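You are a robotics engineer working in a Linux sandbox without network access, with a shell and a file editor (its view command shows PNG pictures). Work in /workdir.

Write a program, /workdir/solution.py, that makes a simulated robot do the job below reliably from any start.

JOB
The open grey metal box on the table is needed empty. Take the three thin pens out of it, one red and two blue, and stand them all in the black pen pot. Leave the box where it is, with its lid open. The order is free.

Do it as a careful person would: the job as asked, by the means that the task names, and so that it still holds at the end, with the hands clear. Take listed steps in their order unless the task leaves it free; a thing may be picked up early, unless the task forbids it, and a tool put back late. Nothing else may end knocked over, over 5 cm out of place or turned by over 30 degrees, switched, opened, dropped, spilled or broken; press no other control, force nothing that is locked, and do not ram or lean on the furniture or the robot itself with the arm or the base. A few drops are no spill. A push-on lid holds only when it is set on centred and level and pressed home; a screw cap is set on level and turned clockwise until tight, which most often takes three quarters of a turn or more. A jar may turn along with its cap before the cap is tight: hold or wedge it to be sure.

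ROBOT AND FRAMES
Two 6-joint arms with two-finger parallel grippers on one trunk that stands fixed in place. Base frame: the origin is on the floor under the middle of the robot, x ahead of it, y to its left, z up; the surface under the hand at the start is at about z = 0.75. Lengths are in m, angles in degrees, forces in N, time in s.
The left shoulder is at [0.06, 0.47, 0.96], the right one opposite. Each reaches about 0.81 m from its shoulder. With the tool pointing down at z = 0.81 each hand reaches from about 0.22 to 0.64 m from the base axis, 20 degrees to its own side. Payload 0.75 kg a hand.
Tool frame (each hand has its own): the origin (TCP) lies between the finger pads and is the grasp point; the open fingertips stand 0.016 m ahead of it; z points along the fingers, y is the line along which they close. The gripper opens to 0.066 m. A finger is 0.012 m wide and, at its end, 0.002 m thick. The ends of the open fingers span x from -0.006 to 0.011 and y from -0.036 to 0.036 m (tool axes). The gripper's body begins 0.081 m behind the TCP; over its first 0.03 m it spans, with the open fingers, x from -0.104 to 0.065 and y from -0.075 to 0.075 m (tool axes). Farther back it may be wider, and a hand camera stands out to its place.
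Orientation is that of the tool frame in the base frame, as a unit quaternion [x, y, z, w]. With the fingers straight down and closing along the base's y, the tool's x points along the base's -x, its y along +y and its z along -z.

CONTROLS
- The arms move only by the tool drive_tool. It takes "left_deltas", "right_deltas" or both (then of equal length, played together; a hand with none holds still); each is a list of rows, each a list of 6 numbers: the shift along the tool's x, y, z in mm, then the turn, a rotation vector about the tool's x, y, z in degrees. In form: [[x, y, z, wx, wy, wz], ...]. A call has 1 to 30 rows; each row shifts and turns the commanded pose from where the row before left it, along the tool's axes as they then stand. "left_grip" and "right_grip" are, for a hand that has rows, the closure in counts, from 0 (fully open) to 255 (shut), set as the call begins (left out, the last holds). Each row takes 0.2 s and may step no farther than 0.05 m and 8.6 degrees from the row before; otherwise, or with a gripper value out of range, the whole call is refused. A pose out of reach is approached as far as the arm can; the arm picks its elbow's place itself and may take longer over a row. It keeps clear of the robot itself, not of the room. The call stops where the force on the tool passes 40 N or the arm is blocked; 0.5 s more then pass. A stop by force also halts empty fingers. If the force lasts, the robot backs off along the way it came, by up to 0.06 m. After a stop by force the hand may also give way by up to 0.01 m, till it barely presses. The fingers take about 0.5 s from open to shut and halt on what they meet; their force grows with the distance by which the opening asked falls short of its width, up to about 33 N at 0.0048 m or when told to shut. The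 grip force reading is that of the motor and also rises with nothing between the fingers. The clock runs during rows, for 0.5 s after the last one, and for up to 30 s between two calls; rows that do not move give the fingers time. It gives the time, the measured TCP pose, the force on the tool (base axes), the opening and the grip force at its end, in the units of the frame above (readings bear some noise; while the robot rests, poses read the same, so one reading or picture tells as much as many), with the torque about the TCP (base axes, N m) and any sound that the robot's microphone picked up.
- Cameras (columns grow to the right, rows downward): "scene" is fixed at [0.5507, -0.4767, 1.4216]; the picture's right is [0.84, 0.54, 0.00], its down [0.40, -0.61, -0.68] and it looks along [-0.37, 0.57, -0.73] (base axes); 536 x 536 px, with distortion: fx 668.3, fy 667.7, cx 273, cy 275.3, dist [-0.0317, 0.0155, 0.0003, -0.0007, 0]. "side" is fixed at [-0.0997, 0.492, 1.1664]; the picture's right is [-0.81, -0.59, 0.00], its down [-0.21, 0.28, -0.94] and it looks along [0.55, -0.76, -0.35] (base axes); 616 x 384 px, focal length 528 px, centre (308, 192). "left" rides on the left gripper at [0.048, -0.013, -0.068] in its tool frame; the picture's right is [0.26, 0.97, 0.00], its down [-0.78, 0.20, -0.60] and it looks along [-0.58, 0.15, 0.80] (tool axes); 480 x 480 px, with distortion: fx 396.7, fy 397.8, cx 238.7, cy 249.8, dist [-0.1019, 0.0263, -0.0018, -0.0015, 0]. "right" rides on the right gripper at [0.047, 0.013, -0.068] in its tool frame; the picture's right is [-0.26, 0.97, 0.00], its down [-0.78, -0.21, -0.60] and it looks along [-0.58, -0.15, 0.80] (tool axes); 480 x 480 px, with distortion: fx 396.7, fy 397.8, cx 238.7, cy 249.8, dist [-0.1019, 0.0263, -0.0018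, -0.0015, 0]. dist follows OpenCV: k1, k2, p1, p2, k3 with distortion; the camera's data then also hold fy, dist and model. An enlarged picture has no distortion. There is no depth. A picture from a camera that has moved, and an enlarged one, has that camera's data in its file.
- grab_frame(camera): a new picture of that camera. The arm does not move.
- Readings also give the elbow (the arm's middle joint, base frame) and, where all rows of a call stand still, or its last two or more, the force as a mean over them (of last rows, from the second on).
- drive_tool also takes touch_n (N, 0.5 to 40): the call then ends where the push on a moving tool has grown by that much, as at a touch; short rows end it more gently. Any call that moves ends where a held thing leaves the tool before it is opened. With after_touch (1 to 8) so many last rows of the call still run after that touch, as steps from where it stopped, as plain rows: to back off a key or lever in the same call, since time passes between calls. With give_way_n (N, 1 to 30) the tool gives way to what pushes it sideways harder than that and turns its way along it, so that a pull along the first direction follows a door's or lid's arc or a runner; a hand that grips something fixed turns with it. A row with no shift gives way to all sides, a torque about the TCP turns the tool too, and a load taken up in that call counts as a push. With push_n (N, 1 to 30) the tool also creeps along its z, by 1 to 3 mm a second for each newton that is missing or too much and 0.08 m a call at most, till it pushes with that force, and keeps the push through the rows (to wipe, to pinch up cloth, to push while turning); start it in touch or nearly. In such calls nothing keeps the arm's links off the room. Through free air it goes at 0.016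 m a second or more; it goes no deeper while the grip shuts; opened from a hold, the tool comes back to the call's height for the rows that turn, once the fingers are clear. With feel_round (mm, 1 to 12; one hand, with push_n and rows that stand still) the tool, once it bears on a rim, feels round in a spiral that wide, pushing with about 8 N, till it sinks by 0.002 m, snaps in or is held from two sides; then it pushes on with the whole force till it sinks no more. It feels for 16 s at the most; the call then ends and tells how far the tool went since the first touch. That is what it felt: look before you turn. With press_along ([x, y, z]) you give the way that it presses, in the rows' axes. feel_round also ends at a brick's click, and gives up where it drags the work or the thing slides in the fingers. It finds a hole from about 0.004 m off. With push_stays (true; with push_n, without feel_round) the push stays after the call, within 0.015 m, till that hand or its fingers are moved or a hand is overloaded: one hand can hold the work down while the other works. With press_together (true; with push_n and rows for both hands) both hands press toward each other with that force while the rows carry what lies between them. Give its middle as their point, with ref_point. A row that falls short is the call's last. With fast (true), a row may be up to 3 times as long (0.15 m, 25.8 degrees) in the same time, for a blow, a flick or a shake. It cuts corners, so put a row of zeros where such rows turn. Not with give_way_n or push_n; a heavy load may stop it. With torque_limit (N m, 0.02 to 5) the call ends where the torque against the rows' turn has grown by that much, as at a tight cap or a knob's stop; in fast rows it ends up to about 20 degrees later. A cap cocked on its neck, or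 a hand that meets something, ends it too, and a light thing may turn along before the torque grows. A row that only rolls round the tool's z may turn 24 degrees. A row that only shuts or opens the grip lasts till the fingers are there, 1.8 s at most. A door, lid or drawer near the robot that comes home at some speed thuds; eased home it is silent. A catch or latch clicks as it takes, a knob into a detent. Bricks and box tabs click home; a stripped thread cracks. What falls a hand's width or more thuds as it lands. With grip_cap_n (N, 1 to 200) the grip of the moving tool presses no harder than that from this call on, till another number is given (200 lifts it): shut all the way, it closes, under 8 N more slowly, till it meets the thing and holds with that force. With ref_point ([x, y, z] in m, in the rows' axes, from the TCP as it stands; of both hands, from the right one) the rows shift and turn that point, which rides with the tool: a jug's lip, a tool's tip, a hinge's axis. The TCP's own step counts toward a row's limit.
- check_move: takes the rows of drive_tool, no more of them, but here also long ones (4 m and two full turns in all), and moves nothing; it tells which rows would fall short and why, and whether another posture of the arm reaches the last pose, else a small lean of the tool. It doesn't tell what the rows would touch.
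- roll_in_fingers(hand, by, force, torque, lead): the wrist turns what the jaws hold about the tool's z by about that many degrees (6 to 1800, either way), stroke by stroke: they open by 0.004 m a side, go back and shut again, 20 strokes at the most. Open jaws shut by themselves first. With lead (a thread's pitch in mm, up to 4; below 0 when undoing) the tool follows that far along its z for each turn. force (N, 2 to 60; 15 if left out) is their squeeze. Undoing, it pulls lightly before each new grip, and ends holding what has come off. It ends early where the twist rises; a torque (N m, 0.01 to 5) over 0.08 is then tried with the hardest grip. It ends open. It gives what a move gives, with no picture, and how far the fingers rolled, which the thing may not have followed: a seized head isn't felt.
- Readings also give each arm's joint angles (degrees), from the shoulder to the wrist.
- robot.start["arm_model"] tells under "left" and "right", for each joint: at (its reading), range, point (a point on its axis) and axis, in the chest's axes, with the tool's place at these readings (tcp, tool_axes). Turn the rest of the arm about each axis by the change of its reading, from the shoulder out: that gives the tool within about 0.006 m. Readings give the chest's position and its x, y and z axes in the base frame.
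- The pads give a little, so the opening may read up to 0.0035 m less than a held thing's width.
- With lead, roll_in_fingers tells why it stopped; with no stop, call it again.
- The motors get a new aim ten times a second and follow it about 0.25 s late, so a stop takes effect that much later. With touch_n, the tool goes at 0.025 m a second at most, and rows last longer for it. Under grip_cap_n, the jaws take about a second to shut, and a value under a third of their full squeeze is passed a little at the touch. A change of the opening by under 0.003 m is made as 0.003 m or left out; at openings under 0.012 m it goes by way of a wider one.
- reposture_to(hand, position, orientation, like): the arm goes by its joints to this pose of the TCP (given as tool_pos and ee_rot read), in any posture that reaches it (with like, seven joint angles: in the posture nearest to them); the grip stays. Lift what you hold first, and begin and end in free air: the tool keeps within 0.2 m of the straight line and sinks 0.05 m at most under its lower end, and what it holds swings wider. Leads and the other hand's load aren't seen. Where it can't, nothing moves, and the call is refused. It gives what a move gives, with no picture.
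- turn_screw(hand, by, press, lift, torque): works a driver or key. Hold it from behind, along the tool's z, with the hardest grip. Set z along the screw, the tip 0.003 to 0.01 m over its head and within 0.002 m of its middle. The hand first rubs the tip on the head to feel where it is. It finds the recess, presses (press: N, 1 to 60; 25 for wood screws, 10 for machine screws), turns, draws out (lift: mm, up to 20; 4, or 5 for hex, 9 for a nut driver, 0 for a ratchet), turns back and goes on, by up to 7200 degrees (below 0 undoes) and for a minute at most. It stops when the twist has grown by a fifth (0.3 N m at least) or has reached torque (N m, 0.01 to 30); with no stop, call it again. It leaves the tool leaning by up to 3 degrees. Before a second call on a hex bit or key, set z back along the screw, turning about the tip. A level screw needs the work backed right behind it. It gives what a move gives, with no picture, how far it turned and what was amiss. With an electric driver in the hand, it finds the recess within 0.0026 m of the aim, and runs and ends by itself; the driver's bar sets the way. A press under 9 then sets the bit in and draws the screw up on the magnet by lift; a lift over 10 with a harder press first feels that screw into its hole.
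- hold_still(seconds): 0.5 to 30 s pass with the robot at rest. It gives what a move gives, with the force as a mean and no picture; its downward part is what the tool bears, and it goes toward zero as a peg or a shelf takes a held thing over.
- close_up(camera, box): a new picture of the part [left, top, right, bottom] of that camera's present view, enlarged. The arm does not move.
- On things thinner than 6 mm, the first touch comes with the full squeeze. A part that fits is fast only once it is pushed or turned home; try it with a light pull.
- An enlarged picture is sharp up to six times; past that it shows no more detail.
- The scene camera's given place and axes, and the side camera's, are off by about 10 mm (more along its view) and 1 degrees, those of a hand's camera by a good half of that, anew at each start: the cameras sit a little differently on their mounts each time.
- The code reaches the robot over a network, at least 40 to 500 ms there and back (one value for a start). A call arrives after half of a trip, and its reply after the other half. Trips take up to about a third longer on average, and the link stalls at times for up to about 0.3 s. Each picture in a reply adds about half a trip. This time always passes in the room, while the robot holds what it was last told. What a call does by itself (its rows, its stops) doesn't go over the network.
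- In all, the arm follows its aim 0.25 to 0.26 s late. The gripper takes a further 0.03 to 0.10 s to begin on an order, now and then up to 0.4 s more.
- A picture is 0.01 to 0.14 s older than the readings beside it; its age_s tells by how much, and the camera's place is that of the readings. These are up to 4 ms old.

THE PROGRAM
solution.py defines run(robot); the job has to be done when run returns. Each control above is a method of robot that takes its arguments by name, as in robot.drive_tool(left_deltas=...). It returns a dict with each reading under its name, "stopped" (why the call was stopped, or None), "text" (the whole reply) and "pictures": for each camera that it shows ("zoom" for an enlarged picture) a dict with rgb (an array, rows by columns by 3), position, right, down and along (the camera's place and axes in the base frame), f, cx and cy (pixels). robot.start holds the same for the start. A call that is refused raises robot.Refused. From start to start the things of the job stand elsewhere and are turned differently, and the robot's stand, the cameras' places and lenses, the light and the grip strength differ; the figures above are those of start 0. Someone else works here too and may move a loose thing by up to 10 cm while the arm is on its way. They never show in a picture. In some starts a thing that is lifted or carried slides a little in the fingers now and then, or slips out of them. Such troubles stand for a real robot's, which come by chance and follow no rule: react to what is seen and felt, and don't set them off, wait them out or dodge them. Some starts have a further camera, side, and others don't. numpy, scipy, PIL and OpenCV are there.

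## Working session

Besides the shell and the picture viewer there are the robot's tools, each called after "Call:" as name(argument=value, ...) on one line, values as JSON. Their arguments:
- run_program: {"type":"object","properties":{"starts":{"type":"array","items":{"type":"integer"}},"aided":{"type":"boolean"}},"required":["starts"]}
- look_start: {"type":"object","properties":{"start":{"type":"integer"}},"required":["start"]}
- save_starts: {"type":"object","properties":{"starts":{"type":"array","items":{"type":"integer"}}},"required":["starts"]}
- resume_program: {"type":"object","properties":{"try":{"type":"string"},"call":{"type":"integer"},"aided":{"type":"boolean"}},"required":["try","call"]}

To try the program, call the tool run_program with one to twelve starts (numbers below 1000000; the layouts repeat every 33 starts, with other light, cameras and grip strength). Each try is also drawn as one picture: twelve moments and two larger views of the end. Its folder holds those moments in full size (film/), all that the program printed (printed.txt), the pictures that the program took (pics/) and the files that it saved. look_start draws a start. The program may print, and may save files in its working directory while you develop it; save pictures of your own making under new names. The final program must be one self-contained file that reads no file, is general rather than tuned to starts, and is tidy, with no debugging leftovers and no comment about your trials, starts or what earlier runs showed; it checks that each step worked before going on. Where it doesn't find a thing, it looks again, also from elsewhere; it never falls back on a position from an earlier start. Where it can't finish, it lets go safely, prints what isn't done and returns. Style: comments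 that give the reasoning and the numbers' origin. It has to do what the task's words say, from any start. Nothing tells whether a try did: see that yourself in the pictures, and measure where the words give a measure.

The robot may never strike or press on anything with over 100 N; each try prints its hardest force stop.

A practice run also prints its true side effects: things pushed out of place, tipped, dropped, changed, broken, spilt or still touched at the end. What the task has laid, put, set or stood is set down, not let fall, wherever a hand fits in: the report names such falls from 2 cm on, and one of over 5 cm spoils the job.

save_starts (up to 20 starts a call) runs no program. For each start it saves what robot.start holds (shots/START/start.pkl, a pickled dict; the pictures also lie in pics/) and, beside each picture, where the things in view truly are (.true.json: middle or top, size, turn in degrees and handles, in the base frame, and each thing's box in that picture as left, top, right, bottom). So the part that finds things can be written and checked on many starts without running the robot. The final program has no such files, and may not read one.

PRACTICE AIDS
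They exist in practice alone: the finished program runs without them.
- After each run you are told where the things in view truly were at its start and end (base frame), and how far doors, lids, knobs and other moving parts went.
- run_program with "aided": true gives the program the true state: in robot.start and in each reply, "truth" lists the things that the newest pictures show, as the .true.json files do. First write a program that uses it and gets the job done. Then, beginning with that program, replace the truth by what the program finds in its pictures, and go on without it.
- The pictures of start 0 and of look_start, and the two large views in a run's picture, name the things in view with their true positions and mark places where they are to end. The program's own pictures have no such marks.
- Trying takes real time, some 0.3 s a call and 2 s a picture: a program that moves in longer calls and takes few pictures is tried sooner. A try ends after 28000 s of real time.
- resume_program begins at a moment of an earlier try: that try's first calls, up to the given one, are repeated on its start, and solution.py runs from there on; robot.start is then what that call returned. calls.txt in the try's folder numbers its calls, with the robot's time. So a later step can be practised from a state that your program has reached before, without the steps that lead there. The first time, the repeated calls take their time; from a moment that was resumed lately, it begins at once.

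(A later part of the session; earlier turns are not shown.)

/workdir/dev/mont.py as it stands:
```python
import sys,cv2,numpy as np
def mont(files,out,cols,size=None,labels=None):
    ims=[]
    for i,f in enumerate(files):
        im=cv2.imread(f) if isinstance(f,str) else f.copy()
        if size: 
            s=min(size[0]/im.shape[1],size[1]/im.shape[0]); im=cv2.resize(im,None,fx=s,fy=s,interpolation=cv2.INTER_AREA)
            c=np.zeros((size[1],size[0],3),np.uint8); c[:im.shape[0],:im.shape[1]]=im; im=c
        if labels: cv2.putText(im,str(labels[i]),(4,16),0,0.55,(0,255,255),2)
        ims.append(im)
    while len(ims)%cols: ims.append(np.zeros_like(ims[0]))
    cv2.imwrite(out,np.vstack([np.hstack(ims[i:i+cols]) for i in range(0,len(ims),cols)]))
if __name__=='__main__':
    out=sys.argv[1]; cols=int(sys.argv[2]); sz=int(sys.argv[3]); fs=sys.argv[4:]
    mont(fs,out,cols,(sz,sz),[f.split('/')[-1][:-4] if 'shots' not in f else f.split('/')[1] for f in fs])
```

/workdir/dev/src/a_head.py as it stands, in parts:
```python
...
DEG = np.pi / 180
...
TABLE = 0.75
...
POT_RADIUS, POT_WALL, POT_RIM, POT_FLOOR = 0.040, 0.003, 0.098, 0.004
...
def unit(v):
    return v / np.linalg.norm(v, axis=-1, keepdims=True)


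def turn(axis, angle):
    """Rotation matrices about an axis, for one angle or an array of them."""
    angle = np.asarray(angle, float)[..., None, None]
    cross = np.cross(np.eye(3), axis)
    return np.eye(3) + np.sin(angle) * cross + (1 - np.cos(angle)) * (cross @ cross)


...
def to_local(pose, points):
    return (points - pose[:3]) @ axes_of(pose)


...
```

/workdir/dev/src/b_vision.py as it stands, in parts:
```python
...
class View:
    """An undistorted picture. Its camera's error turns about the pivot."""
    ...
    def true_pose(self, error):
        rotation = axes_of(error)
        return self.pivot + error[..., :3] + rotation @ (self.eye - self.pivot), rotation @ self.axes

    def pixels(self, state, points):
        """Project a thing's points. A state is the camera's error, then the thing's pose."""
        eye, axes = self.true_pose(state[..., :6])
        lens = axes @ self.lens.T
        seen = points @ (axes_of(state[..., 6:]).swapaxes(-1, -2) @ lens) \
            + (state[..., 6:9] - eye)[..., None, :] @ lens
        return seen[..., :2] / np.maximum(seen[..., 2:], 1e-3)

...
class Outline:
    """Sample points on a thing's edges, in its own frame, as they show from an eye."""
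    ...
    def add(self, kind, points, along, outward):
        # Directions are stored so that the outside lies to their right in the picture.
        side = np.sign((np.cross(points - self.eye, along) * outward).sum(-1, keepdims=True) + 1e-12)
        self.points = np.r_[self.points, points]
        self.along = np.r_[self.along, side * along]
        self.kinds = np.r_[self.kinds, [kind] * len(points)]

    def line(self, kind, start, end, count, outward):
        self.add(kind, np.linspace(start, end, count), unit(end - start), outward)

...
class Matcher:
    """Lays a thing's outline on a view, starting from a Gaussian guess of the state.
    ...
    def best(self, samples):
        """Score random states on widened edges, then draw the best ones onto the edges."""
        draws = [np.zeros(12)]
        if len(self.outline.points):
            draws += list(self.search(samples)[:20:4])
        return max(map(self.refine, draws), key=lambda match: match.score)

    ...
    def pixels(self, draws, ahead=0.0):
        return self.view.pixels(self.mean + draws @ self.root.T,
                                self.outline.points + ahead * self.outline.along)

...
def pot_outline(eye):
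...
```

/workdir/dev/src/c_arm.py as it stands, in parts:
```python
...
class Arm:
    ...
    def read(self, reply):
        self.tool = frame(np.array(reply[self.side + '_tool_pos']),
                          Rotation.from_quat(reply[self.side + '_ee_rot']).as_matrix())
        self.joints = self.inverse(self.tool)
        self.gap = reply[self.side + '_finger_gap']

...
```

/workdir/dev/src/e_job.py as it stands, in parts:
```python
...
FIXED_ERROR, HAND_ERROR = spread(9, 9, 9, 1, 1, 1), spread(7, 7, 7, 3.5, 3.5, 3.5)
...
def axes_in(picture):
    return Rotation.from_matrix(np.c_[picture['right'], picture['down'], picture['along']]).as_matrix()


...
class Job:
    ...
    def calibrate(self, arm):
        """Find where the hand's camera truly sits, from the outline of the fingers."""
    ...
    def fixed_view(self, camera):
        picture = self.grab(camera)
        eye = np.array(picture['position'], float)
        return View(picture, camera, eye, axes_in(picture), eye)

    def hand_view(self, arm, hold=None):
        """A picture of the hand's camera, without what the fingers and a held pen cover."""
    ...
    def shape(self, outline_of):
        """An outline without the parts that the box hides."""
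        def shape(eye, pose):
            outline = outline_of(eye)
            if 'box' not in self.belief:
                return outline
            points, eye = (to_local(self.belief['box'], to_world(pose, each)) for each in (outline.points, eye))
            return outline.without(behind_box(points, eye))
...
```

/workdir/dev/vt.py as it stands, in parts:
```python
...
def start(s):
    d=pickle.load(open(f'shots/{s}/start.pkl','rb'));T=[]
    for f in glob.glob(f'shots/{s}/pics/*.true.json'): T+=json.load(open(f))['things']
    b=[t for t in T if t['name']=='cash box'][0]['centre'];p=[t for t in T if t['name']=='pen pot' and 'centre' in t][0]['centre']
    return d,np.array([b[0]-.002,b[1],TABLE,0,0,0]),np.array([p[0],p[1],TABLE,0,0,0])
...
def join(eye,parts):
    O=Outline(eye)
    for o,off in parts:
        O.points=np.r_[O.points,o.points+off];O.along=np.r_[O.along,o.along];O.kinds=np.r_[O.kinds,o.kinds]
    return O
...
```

```bash
cd /workdir && cat > dev/lv.py <<'E'
# views out of new-format logs, through the program's own classes
import sys,pickle,glob,json,time
sys.path.insert(0,'/workdir/dev')
exec(''.join(open(f).read() for f in sorted(glob.glob('/workdir/dev/src/[a-e]_*.py'))))
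from mont import mont
np.set_printoptions(precision=1,suppress=True,linewidth=200)
U=np.r_[[1e3]*3,[57.3]*3]
class Replay:
    def __init__(s,log): s.log=log;s.start=log[0][2];s.i=0
    def drive_tool(s,**k): s.i+=1;return s.log[s.i][2]
    def grab_frame(s,camera):
        s.i+=1;return s.log[s.i][2]
def load(run):
    log=pickle.load(open(f'/workdir/runs/{run}/log.pkl','rb'));r=Replay(log);job=Job(r)
    for arm in job.arms: job.calibrate(arm)
    return job,log
def view_at(job,log,i,hold=None):
    j=i
    while 'left_tool_pos' not in log[j][2]: j-=1
    for a in job.arms:a.read(log[j][2])
    job.robot.i=i-1;cam=log[i][1]['camera']
    return job.fixed_view(cam) if cam in job.fixed else job.hand_view(job.arms[cam=='right'],hold)
def truth(log,i,name): return [t for t in log[i][2].get('truth') or [] if t['name']==name and 'centre' in t]
def draw(v,shape,state,im=None,col=(0,255,0)):
    if im is None:
        im=np.clip(v.rgb[...,::-1]*1.5,0,255).astype(np.uint8).copy();im[v.open==0]//=2
    o=shape(to_local(state[6:],v.true_pose(state[:6])[0]),state[6:])
    for u in v.pixels(state,o.points):
        if np.abs(u).max()<2000:cv2.circle(im,tuple(int(x) for x in np.round(u*8)),6,col,-1,cv2.LINE_AA,3)
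    return im
E
cat > dev/t8.py <<'E'
exec(open('/workdir/dev/lv.py').read())
import vt
V=[]
for s in range(0,33):
    d,b,p=vt.start(s)
    for c in ('scene','side'):
        pic=d['pictures'][c];e=np.array(pic['position']);V.append((f'{s}{c}',View(pic,c,e,axes_in(pic),e),p,FIXED_ERROR))
for run in ('011_start1','011_start2','011_start3'):
    job,log=load(run)
    for i,(n,kw,r) in enumerate(log):
        if n=='grab_frame' and i>9 and truth(log,i,'pen pot'):
            v=view_at(job,log,i);p=np.r_[truth(log,i,'pen pot')[0]['centre'][:2],TABLE,0,0,0]
            V.append((f'{run[4:]}:{i}',v,p,FIXED_ERROR if v.camera in job.fixed else HAND_ERROR))
P0=dict(ro=.0405,ri=.0375,zt=.098,zb=.0905,fo=.040,ft=.0096,fb=.001,rm=.0392)
def pot2(eye,P=P0):
    outline=Outline(eye)
    out=turn(Z,np.arange(30)*12*DEG)@X;along=np.cross(Z,out)
    for (ri,ro,zb,zt),sides in (((P['ri'],P['ro'],P['zb'],P['zt']),(1,-1)),((0,P['fo'],P['fb'],P['ft']),(1,))):
        across=np.cross(along,out*ro+Z*zt-eye);across*=np.sign((across*out).sum(-1,keepdims=True))
        for side in sides:
            outline.add('dark step',out*(ro if side>0 else ri)+Z*np.where(side*across[:,2:]>0,zt,zb),along,side*across)
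    for side in (1,-1):
        o=turn(Z,side*np.arccos(min(POT_RADIUS/np.hypot(*eye[:2]),1)))@unit(eye*[1,1,0])
        outline.line('dark step',o*P['rm']+Z*.02,o*P['rm']+Z*.08,int(10*np.hypot(*unit(eye)[:2]))+1,o)
    return outline
if __name__=='__main__':
    R=[];ims=[]
    for name,v,p,sig in V:
        cov=np.diag(np.r_[sig,[1e-4]*6]**2);ms=[Matcher(v,lambda e,_:f(e),np.r_[np.zeros(6),p],cov).best(4000) for f in (pot_outline,pot2)]
        print(name,' | '.join(f'{m.score:5.1f} {m.share:.2f} {m.mean[:6]*U}' for m in ms));R.append(ms[1]);v.cache.clear()
    pickle.dump([tuple(m) for m in R],open('/tmp/potfits.pkl','wb'))
E
time python dev/t8.py | cut -c1-130
```

```text
0scene  25.7 0.87 [ 6.6  7.6 -8.   0.5  0.2 -0.7] |  16.7 0.67 [ 3.1 15.6  1.5 -0.3 -0.2 -0.8]
0side  26.1 0.85 [-0.1  1.7 -1.1 -0.6  0.6  0.2] |  28.9 0.84 [-2.4  4.3  1.5 -0.4  0.5  0.1]
1scene  29.4 0.94 [ 7.3  0.3  0.7  0.7 -1.3 -0.5] |  22.9 0.80 [ 4.1  9.3  4.1 -0.  -1.6 -0.5]
1side  22.7 0.78 [ 1.8  0.4 -2.4 -0.   0.2  0.3] |  25.1 0.77 [ 1.4  1.1  0.1  0.  -0.   0.2]
2scene  32.1 1.00 [-9.1 -2.9 -8.6 -0.5  0.4 -0.8] |  33.2 0.96 [-9.3 -3.7 -4.  -0.2  0.3 -0.8]
2side  33.1 1.00 [-2.6  0.5 -5.1  0.3  0.4 -0.5] |  34.9 0.94 [-2.8  2.5 -1.8  0.4  0.5 -0.5]
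3scene  29.2 0.92 [ 4.1  1.5 -4.6 -0.2 -0.7 -0.3] |  23.6 0.79 [ 2.4  1.2 -0.9 -0.2 -1.  -0.2]
3side  18.4 0.69 [-1.   1.3 -2.6  0.4  0.1 -0. ] |  16.6 0.62 [-5.4  8.1  6.2  0.8  0.2 -0.1]
4scene  28.9 0.91 [ 0.5 -6.7 -3.5  0.3  0.1  0.5] |  21.6 0.74 [-5.5 -3.5 -0.7 -0.  -0.3  0.4]
4side  33.1 1.00 [ 1.8  7.  -1.2  0.2 -0.5 -0. ] |  33.5 0.94 [ 2.4  9.7  1.8  0.3 -0.5 -0.1]
5scene  26.0 0.85 [-4.6  0.5 -1.1 -0.1  0.3  0.4] |  15.0 0.63 [-1.9  7.9 11.2 -1.   0.7  0.3]
5side   7.7 0.46 [ 0.8 -2.9  0.3  0.2  0.4  0.1] |   9.6 0.48 [0.2 1.9 1.3 0.2 0.1 0.1]
6scene  30.2 0.96 [ -0.7   0.3 -14.9   0.5   0.1  -0.1] |  30.8 0.91 [ -0.6  -4.1 -10.6   0.8   0.1  -0.1]
6side  23.1 0.79 [-1.1  1.8  3.1  0.5 -0.2  0. ] |  17.3 0.62 [-2.7  4.6  0.2  0.1 -0.2  0.1]
7scene  28.6 0.93 [  0.5   7.  -13.    0.1   0.5  -0.1] |  19.1 0.71 [-1.  12.7 -9.3 -0.4  0.3 -0. ]
7side  33.1 1.00 [-1.5 -2.1 -4.3  0.   0.4 -0.7] |  34.9 0.94 [-1.4 -2.2  0.3  0.1  0.6 -0.7]
8scene  33.1 1.00 [ 7.7 -3.  -2.6 -0.2  0.2  0.2] |  32.6 0.92 [ 6.3 -2.6 -2.3 -0.2  0.1  0.2]
8side  22.4 0.77 [ 0.7  3.3  0.  -0.3 -0.3  0. ] |  26.5 0.79 [ 0.7  2.1  4.8  0.  -0.2  0.1]
9scene  24.5 0.84 [-7.8  7.7 -9.5 -0.3 -0.  -0.1] |  16.3 0.65 [-6.3  3.6 -7.3 -0.  -0.   0.1]
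9side  24.5 0.83 [-1.9 -6.7 -9.2 -0.1 -0.2 -0. ] |  28.2 0.82 [-1.5 -4.5 -3.7  0.1 -0.3 -0.1]
10scene  33.2 1.00 [-3.7 -0.2 -4.6 -0.2 -0.  -0.4] |  34.5 0.94 [-4.8  0.9 -0.5 -0.2  0.1 -0.4]
10side  22.3 0.78 [-1.2 -7.9 -0.9  0.4  0.3 -0.1] |  21.8 0.71 [0.4 0.  1.9 0.4 0.8 0.1]
11scene  30.2 0.94 [-0.  -4.  -2.6 -0.3 -0.5  0.2] |  25.7 0.83 [-3.5  0.   0.4 -0.7 -0.8  0.2]
11side  33.4 1.00 [-0.5 -3.1 -2.5 -0.3 -0.1 -0.2] |  36.1 0.96 [-0.3 -2.3  2.4 -0.1 -0.  -0.1]
12scene  23.8 0.83 [  0.1 -11.7  -7.6  -0.1   1.    0.2] |  26.7 0.82 [-0.3 -7.9 -5.2 -0.1  0.8  0.1]
12side  33.5 1.00 [-2.9  1.3  1.6 -0.1  0.2 -0.1] |  35.2 0.95 [-4.   2.2  4.1 -0.2  0.3 -0.1]
13scene  10.0 0.51 [-0.  -1.   4.2 -0.2  0.2 -0. ] |   4.9 0.39 [-0.7  1.5  3.1 -0.4  0.1 -0.1]
13side  33.5 1.00 [-2.  -2.3  0.9 -0.  -0.2 -0.3] |  35.5 0.95 [-1.8 -0.3  4.  -0.  -0.4 -0.4]
14scene  32.6 1.00 [ -2.5   1.2 -10.4   0.3   0.6  -0.4] |  31.1 0.90 [-3.8 -0.8 -3.2  0.6  0.2 -0.6]
14side   9.2 0.51 [ 5.3  3.2 -0.2 -0.6  0.9  0. ] |   4.5 0.40 [-6.8 -3.7  3.  -0.4  0.8 -0. ]
15scene  19.3 0.74 [-10.3  -3.7  -6.5  -0.3   1.1  -0. ] |  12.5 0.58 [-13.9  -5.9  10.1   0.1   0.4   0. ]
15side  21.8 0.77 [-2.8 -2.2 -2.6  0.6  1.  -0.4] |  19.8 0.67 [-3.2  0.2  1.5  0.7  0.5 -0.6]
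16scene  28.1 0.93 [ -4.9  -5.9 -15.7  -0.4  -0.1  -0.4] |  30.0 0.91 [ -7.  -10.2  -7.7   0.   -0.4  -0.5]
16side  33.2 1.00 [-2.2 -1.9 -2.6  0.4  0.3 -0.6] |  35.2 0.95 [-2.3 -0.1  0.6  0.5  0.2 -0.6]
17scene  32.4 1.00 [-4.1  4.  10.2  0.3 -0.8 -0. ] |  35.1 0.99 [-4.2  3.7 12.2  0.4 -0.8 -0.1]
17side  28.6 0.91 [ 1.9  0.9 -6.4  0.4  0.1  0.4] |  27.6 0.81 [ 2.1  3.3 -2.8  0.6  0.2  0.4]
18scene  33.4 1.00 [-2.3  0.7 -2.1 -0.2  0.1 -0.1] |  33.4 0.94 [-0.4 -0.5  1.9 -0.1  0.3 -0.1]
18side  33.5 1.00 [-0.1  0.7 -3.6  0.3  0.2 -0. ] |  35.4 0.96 [-0.2  0.6 -0.3  0.4  0.1 -0.1]
19scene  27.4 0.92 [ -9.2 -10.6   1.8   0.6   1.4  -0.4] |  25.5 0.82 [-4.5 -6.1  4.   0.1  1.6 -0.3]
19side  32.7 0.98 [ 0.2  0.9 -0.6  0.1 -0.2  0.1] |  34.7 0.95 [-1.3  3.   2.9  0.1 -0.1  0.1]
20scene  19.4 0.72 [ 0.5 -3.9  7.7  0.2  0.2  0.1] |  22.6 0.73 [0.9 0.3 6.6 0.  0.2 0.1]
20side  -1.1 0.29 [ 0.8  0.6  4.  -0.2  0.8  0.2] |  -2.5 0.26 [-1.9  0.6  2.9  0.1 -0.1 -0.2]
21scene  24.0 0.83 [ -6.9  -4.6 -11.3  -0.2   0.4   0.4] |  16.7 0.67 [ -8.3  -1.2 -14.1  -0.8   0.4   0.1]
21side  33.2 1.00 [-1.5 -7.4 -2.4  0.   0.  -0.1] |  35.3 0.96 [-1.5 -7.   0.6  0.1  0.  -0.1]
22scene  25.6 0.89 [11.7 -5.7 16.5 -0.4 -0.   0.4] |  20.4 0.75 [10.3 -5.4 14.4 -0.4 -0.1  0.4]
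22side  33.2 1.00 [-2.2 -0.2 -7.1  0.1  0.1 -0.4] |  35.8 0.95 [-0.9  2.6 -3.   0.2  0.1 -0.3]
23scene  32.5 0.99 [ 6.6 -4.5  1.3 -0.5  0.1 -0.1] |  33.6 0.93 [ 4.  -3.   2.3 -0.6  0.1 -0.1]
23side  30.6 0.95 [ 1.1 -5.6 -2.1  0.1  0.8 -0.1] |  23.0 0.76 [  0.9 -12.   -2.4   0.4   0.7  -0. ]
24scene  30.2 0.96 [  3.5  -3.2 -10.5   1.1   0.    0.6] |  28.7 0.88 [-0.1 -5.6 -7.6  1.2 -0.3  0.5]
24side  33.2 1.00 [-4.5  0.6 -2.3  0.3  0.1 -0.6] |  35.2 0.96 [-5.6  2.2  1.3  0.4  0.3 -0.6]
25scene  26.5 0.88 [ 0.8 -1.6 13.5  0.5  0.2  0.1] |  17.3 0.66 [ 5.1 -3.4  8.5  0.6  0.7  0. ]
25side  23.4 0.79 [-1.3  5.  -0.8 -0.1 -0.1  0.3] |  25.8 0.78 [-2.3  6.6  2.2 -0.  -0.   0.4]
26scene  32.3 1.00 [-1.8  8.4  4.4 -0.9  0.6 -0.5] |  27.9 0.85 [-1.6  9.1  5.8 -0.8  0.7 -0.4]
26side   9.6 0.51 [ 4.6 -7.2  4.9  0.   0.2 -0.3] |  10.0 0.49 [-0.3 -1.3  5.9 -0.2  0.2 -0.2]
27scene  32.5 1.00 [ 3.2 -9.5 -6.  -0.4  0.4  0.2] |  34.5 0.96 [ 2.2 -8.  -3.3 -0.3  0.2  0.1]
27side  18.0 0.68 [-1.   3.7 -2.2  0.6  0.   0.4] |  12.0 0.53 [-0.9  3.8 -1.7  0.6  0.1  0.5]
28scene  26.0 0.87 [-4.2 -8.4 -0.9 -0.   1.   0.8] |  19.1 0.69 [-6.1 -1.   4.2 -0.8  0.9  0.6]
28side  19.1 0.71 [ 0.6  6.6  0.9 -0.3  0.5 -0.1] |  22.7 0.72 [ 0.9  7.7  3.1 -0.3  0.4 -0.1]
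29scene  28.8 0.92 [ 8.   5.1 -0.9  0.4 -0.1 -0.6] |  20.6 0.73 [ 2.8  8.1  1.9  0.2 -0.5 -0.6]
29side  32.7 1.00 [-3.   3.3 -6.4  0.6  0.5 -0.2] |  34.1 0.93 [-3.3  3.9 -4.3  0.6  0.6 -0.2]
30scene  29.3 0.95 [10.8  2.1 -7.6  0.1 -0.4 -1. ] |  28.5 0.89 [ 6.9  5.  -5.7 -0.  -0.6 -0.9]
30side  28.0 0.89 [-1.1  2.7  1.3  0.4  0.1 -0.3] |  31.4 0.89 [-1.3  2.2  1.9  0.4  0.  -0.3]
31scene  23.7 0.81 [-0.5 -1.3  4.2  0.8 -0.5 -0. ] |  23.5 0.75 [ 1.7  4.8  1.3  0.5 -0.3  0.1]
31side  30.4 0.94 [ 0.9 -4.7 -5.6  0.3 -0.1 -0.6] |  23.9 0.75 [ 0.3 -4.2  4.3 -0.1  0.3 -0.5]
32scene  17.2 0.68 [-1.6 -4.6  0.7 -1.2  0.2 -0.4] |  13.6 0.58 [-2.7 -0.9 12.1 -0.8  0.  -0.5]
32side   2.5 0.36 [ 0.9 -2.3 -1.9  0.4  0.6 -0.2] |   7.2 0.43 [ 1.8 -3.2  2.2 -0.   0.2 -0.1]
start1:14   3.4 1.00 [ 2.6 -0.8  1.5 -1.9 -1.8  1.5] |   1.8 0.87 [ 2.5 -0.8  1.7 -1.9 -1.9  1.5]
start1:16   0.0 0.00 [0. 0. 0. 0. 0. 0.] |   0.0 0.00 [0. 0. 0. 0. 0. 0.]
start1:23  -2.5 0.19 [-0.1  0.7 -0.8 -0.7 -1.7  0.5] |   2.2 0.42 [-3.  -4.   1.2  1.7 -2.5  1.6]
start2:14   0.0 0.00 [0. 0. 0. 0. 0. 0.] |   0.0 0.00 [0. 0. 0. 0. 0. 0.]
start2:16   0.0 0.00 [0. 0. 0. 0. 0. 0.] |   0.0 0.00 [0. 0. 0. 0. 0. 0.]
start2:23  13.2 0.97 [-1.3 -3.1  2.3 -1.3 -0.9 -2.6] |  13.2 0.75 [-0.9 -3.1  6.4 -0.8  0.1 -2.2]
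start2:25  14.0 0.87 [  1.7 -11.9  -1.   -0.3  -0.9  -3. ] |  13.8 0.70 [-2.  -0.5  0.1 -1.8 -0.6 -2.5]
start2:28  31.6 0.99 [-9.5 -3.4 -6.7 -0.4  0.3 -0.8] |  32.4 0.94 [-9.7 -3.9 -3.5 -0.2  0.2 -0.8]
start2:30   4.3 0.69 [-1.6 -4.6  5.1 -0.9 -0.6 -0.3] |   2.9 0.62 [-2.1 -4.8  0.3 -1.7 -1.  -0.5]
start2:36  28.7 0.91 [-1.4 -2.7  3.3 -1.1 -0.8 -2.6] |  23.0 0.75 [-1.5 -2.4  2.3 -1.2 -0.9 -2.7]
start2:40   0.0 0.00 [0. 0. 0. 0. 0. 0.] |   0.0 0.00 [0. 0. 0. 0. 0. 0.]
start3:14   0.0 0.00 [0. 0. 0. 0. 0. 0.] |   0.0 0.00 [0. 0. 0. 0. 0. 0.]
start3:16   0.0 0.00 [0. 0. 0. 0. 0. 0.] |   0.0 0.00 [0. 0. 0. 0. 0. 0.]
start3:23  20.9 0.87 [-0.8  1.5 -3.1  1.1  4.8 -0.4] |  21.9 0.81 [-1.3  2.6 -9.   0.3  4.6 -0.4]
start3:25  17.9 0.88 [-0.9  1.3 -0.9  1.4  4.8 -0.5] |  14.9 0.69 [ 0.6 -3.6 -3.4  1.5  5.1 -0.5]
start3:28  29.9 0.94 [ 2.3  0.9 -3.7 -0.1 -1.  -0.2] |  26.3 0.84 [ 3.8 -0.5 -2.2 -0.  -0.9 -0.2]
start3:30   5.9 0.73 [-3.5 -1.8 -0.1  2.7  4.8 -0.4] |   3.9 0.61 [-4.6 -0.2 -0.4  2.2  4.3 -0.3]
start3:36  26.4 0.87 [-0.9  1.4 -3.3  1.   4.8 -0.5] |  22.5 0.75 [ 0.2 -2.6 -3.5  1.4  4.8 -0.6]
start3:39   0.0 0.00 [0. 0. 0. 0. 0. 0.] |   0.0 0.00 [0. 0. 0. 0. 0. 0.]
start3:41   0.0 0.00 [0. 0. 0. 0. 0. 0.] |   0.0 0.00 [0. 0. 0. 0. 0. 0.]
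start3:48  17.1 0.81 [-1.4  1.  -3.3  0.4  4.9 -1.1] |  19.4 0.78 [-2.3  2.8 -8.4 -0.1  4.5 -1.2]
start3:50  12.4 0.77 [ 0.9 -5.9 -6.2  1.3  4.3 -1.8] |  14.3 0.70 [-1.1 -0.4 -3.   0.7  4.9 -1.4]
start3:53  27.2 0.88 [ 2.8  1.7 -3.3 -0.2 -0.9 -0.3] |  20.9 0.74 [ 0.6  3.   0.2 -0.4 -1.2 -0.2]
start3:55   4.5 0.65 [-4.4 -3.3 -2.6  2.4  4.4 -0.6] |   2.0 0.51 [-4.   0.9 -0.3  1.   4.7 -0.5]
start3:61  24.0 0.82 [-1.6  0.8 -2.   0.6  4.9 -1.3] |  20.9 0.72 [-0.5 -1.7 -3.6  0.7  5.1 -1.3]
start3:65   0.0 0.00 [0. 0. 0. 0. 0. 0.] |   0.0 0.00 [0. 0. 0. 0. 0. 0.]
start3:67   0.0 0.00 [0. 0. 0. 0. 0. 0.] |   0.0 0.00 [0. 0. 0. 0. 0. 0.]
start3:74  15.0 0.81 [-1.4  1.1 -0.9  1.   5.3 -1. ] |  19.2 0.82 [-0.6 -1.6 -3.5  1.3  4.9 -1.4]
start3:76  11.1 0.80 [-2.6  0.7 -1.8  2.2  2.2 -2.6] |   7.0 0.57 [-0.6 -2.3 -2.8  1.1  4.7 -1.6]
start3:79  29.1 0.92 [ 1.6  1.1 -4.8 -0.1 -1.  -0.2] |  20.9 0.73 [ 1.7  1.3 -0.8 -0.2 -1.1 -0.2]
start3:81   4.7 0.72 [-5.6  2.8  2.8 -0.4  5.2 -0. ] |   2.9 0.61 [-6.2  2.2  5.7  0.2  3.4 -0.7]
start3:87  26.1 0.87 [-1.2  0.2 -3.6  0.7  5.1 -1.3] |  22.2 0.74 [-0.8 -1.  -4.7  0.8  5.  -1.4]
real	0m41.174s
user	0m56.753s
sys	0m2.826s
```

```bash
cd /workdir && cat > dev/t9.py <<'E'
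src=open('/workdir/dev/t8.py').read();exec(src[:src.index("if __name__")])
def pot3(eye,sides=True,far=False):
    o=pot_outline(eye)
    if sides:
        for side in (1,-1):
            n=turn(Z,side*np.arccos(min(POT_RADIUS/np.hypot(*eye[:2]),1)))@unit(eye*[1,1,0])
            o.line('dark step',n*.0392+Z*.02,n*.0392+Z*.08,int(10*np.hypot(*unit(eye)[:2]))+1,n)
    return o
class M2(Matcher):
    def __init__(s,*a,detail):
        super().__init__(*a);pixel=np.linalg.norm(s.outline.eye)/s.view.lens[0,0];s.blur=float(np.clip(round(2*detail/pixel)/2,1,4))
var=[(pot_outline,.001),(pot_outline,.002),(pot3,.001),(pot3,.0015),(pot3,.002)]
S={}
for name,v,p,sig in V:
    cov=np.diag(np.r_[sig,[1e-4]*6]**2);ms=[M2(v,lambda e,_:f(e),np.r_[np.zeros(6),p],cov,detail=d).best(4000) for f,d in var]
    fs=[M2(v,lambda e,_:f(e),np.r_[np.zeros(6),p+[.02,-.13,0,0,0,0]],cov,detail=d).best(2000) for f,d in var]
    v.cache.clear()
    if max(m.share for m in ms)==0: continue
    S.setdefault(v.camera in('left','right'),[]).append([[m.score,m.share,f.score,m.mean[2]*1e3] for m,f in zip(ms,fs)])
    if v.camera in('left','right'): print(name,' | '.join(f'{m.score:5.1f} {m.share:.2f} {m.mean[4]*57.3:4.1f}' for m in ms))
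for k,a in S.items():
    a=np.array(a);print(k,'score',a[:,:,0].mean(0),'share',100*a[:,:,1].mean(0),'false max',a[:,:,2].max(0),'z',a[:,:,3].mean(0),a[:,:,3].std(0))
E
time python dev/t9.py
```

```text
start1:14   3.4 1.00 -1.8 |   3.4 1.00 -1.9 |   3.4 1.00 -1.8 |   3.4 1.00 -1.8 |   3.4 1.00 -1.9
start1:23  -2.5 0.19 -1.7 |  -1.3 0.25 -1.9 |  -2.9 0.19  0.3 |  -0.4 0.29  1.2 |  -0.4 0.29  1.2
start2:23  13.2 0.97 -0.9 |  15.8 1.00 -1.0 |  14.9 0.97 -0.9 |  17.6 1.02 -0.7 |  17.6 1.02 -0.7
start2:25  14.0 0.87 -0.9 |  18.7 1.00 -0.8 |  18.3 0.90 -0.6 |  21.8 1.00 -0.6 |  21.8 1.00 -0.6
start2:30   4.3 0.69 -0.6 |   4.9 0.76 -1.4 |   5.5 0.79 -0.8 |   5.4 0.79 -1.8 |   5.2 0.78 -1.4
start2:36  28.7 0.91 -0.8 |  31.3 0.96 -0.9 |  34.3 0.92 -0.9 |  36.9 0.97 -0.9 |  36.9 0.97 -0.9
start3:23  20.9 0.87  4.8 |  25.2 0.99  4.7 |  25.1 0.87  4.8 |  29.8 0.98  4.8 |  30.4 0.99  4.7
start3:25  17.9 0.88  4.8 |  21.4 0.98  4.8 |  19.1 0.85  4.1 |  25.7 1.00  4.8 |  25.4 0.99  4.9
start3:30   5.9 0.73  4.8 |   7.1 0.82  4.6 |   7.2 0.73  3.6 |   6.2 0.68  3.5 |   8.0 0.81  4.4
start3:36  26.4 0.87  4.8 |  31.0 0.98  5.0 |  31.9 0.89  4.8 |  36.1 0.97  5.0 |  36.6 0.98  5.0
start3:48  17.1 0.81  4.9 |  22.2 0.95  4.9 |  21.6 0.84  4.9 |  25.6 0.93  4.9 |  26.7 0.96  4.9
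start3:50  12.4 0.77  4.3 |  19.0 0.97  4.7 |  19.1 0.89  5.1 |  22.0 0.97  4.9 |  22.0 0.97  4.9
start3:55   4.5 0.65  4.4 |   5.0 0.68  4.0 |   4.0 0.58  3.9 |   6.3 0.73  5.3 |   6.3 0.71  4.4
start3:61  24.0 0.82  4.9 |  29.4 0.94  5.0 |  31.0 0.88  5.0 |  35.4 0.96  5.0 |  35.4 0.96  5.0
start3:74  15.0 0.81  5.3 |  19.8 0.96  5.1 |  19.3 0.85  5.4 |  23.1 0.95  5.0 |  23.1 0.95  5.0
start3:76  11.1 0.80  2.2 |  13.2 0.89  4.0 |  12.6 0.86  5.0 |  14.9 0.92  4.4 |  14.9 0.92  4.4
start3:81   4.7 0.72  5.2 |   4.7 0.77  4.5 |   4.4 0.67  5.2 |   5.4 0.74  4.5 |   5.0 0.78  4.2
start3:87  26.1 0.87  5.1 |  28.4 0.92  5.2 |  31.7 0.89  5.2 |  34.2 0.94  5.2 |  34.2 0.94  5.2
False score [26.3 26.5 31.4 31.4 31.5] share [86.5 86.7 87.6 87.6 87.7] false max [10.6 10.6 11.7 11.7 11.7] z [-2.4 -2.6 -2.3 -2.5 -2.4] [5.7 5.4 5.9 5.8 5.4]
True score [13.7 16.6 16.7 19.4 19.6] share [79.  87.9 81.  88.  88.9] false max [5.  3.  6.  6.  5.9] z [-0.8 -1.5 -1.3 -1.8 -2. ] [2.8 3.4 3.6 3.8 3.5]
real	2m39.459s
user	3m21.417s
sys	0m3.536s
```

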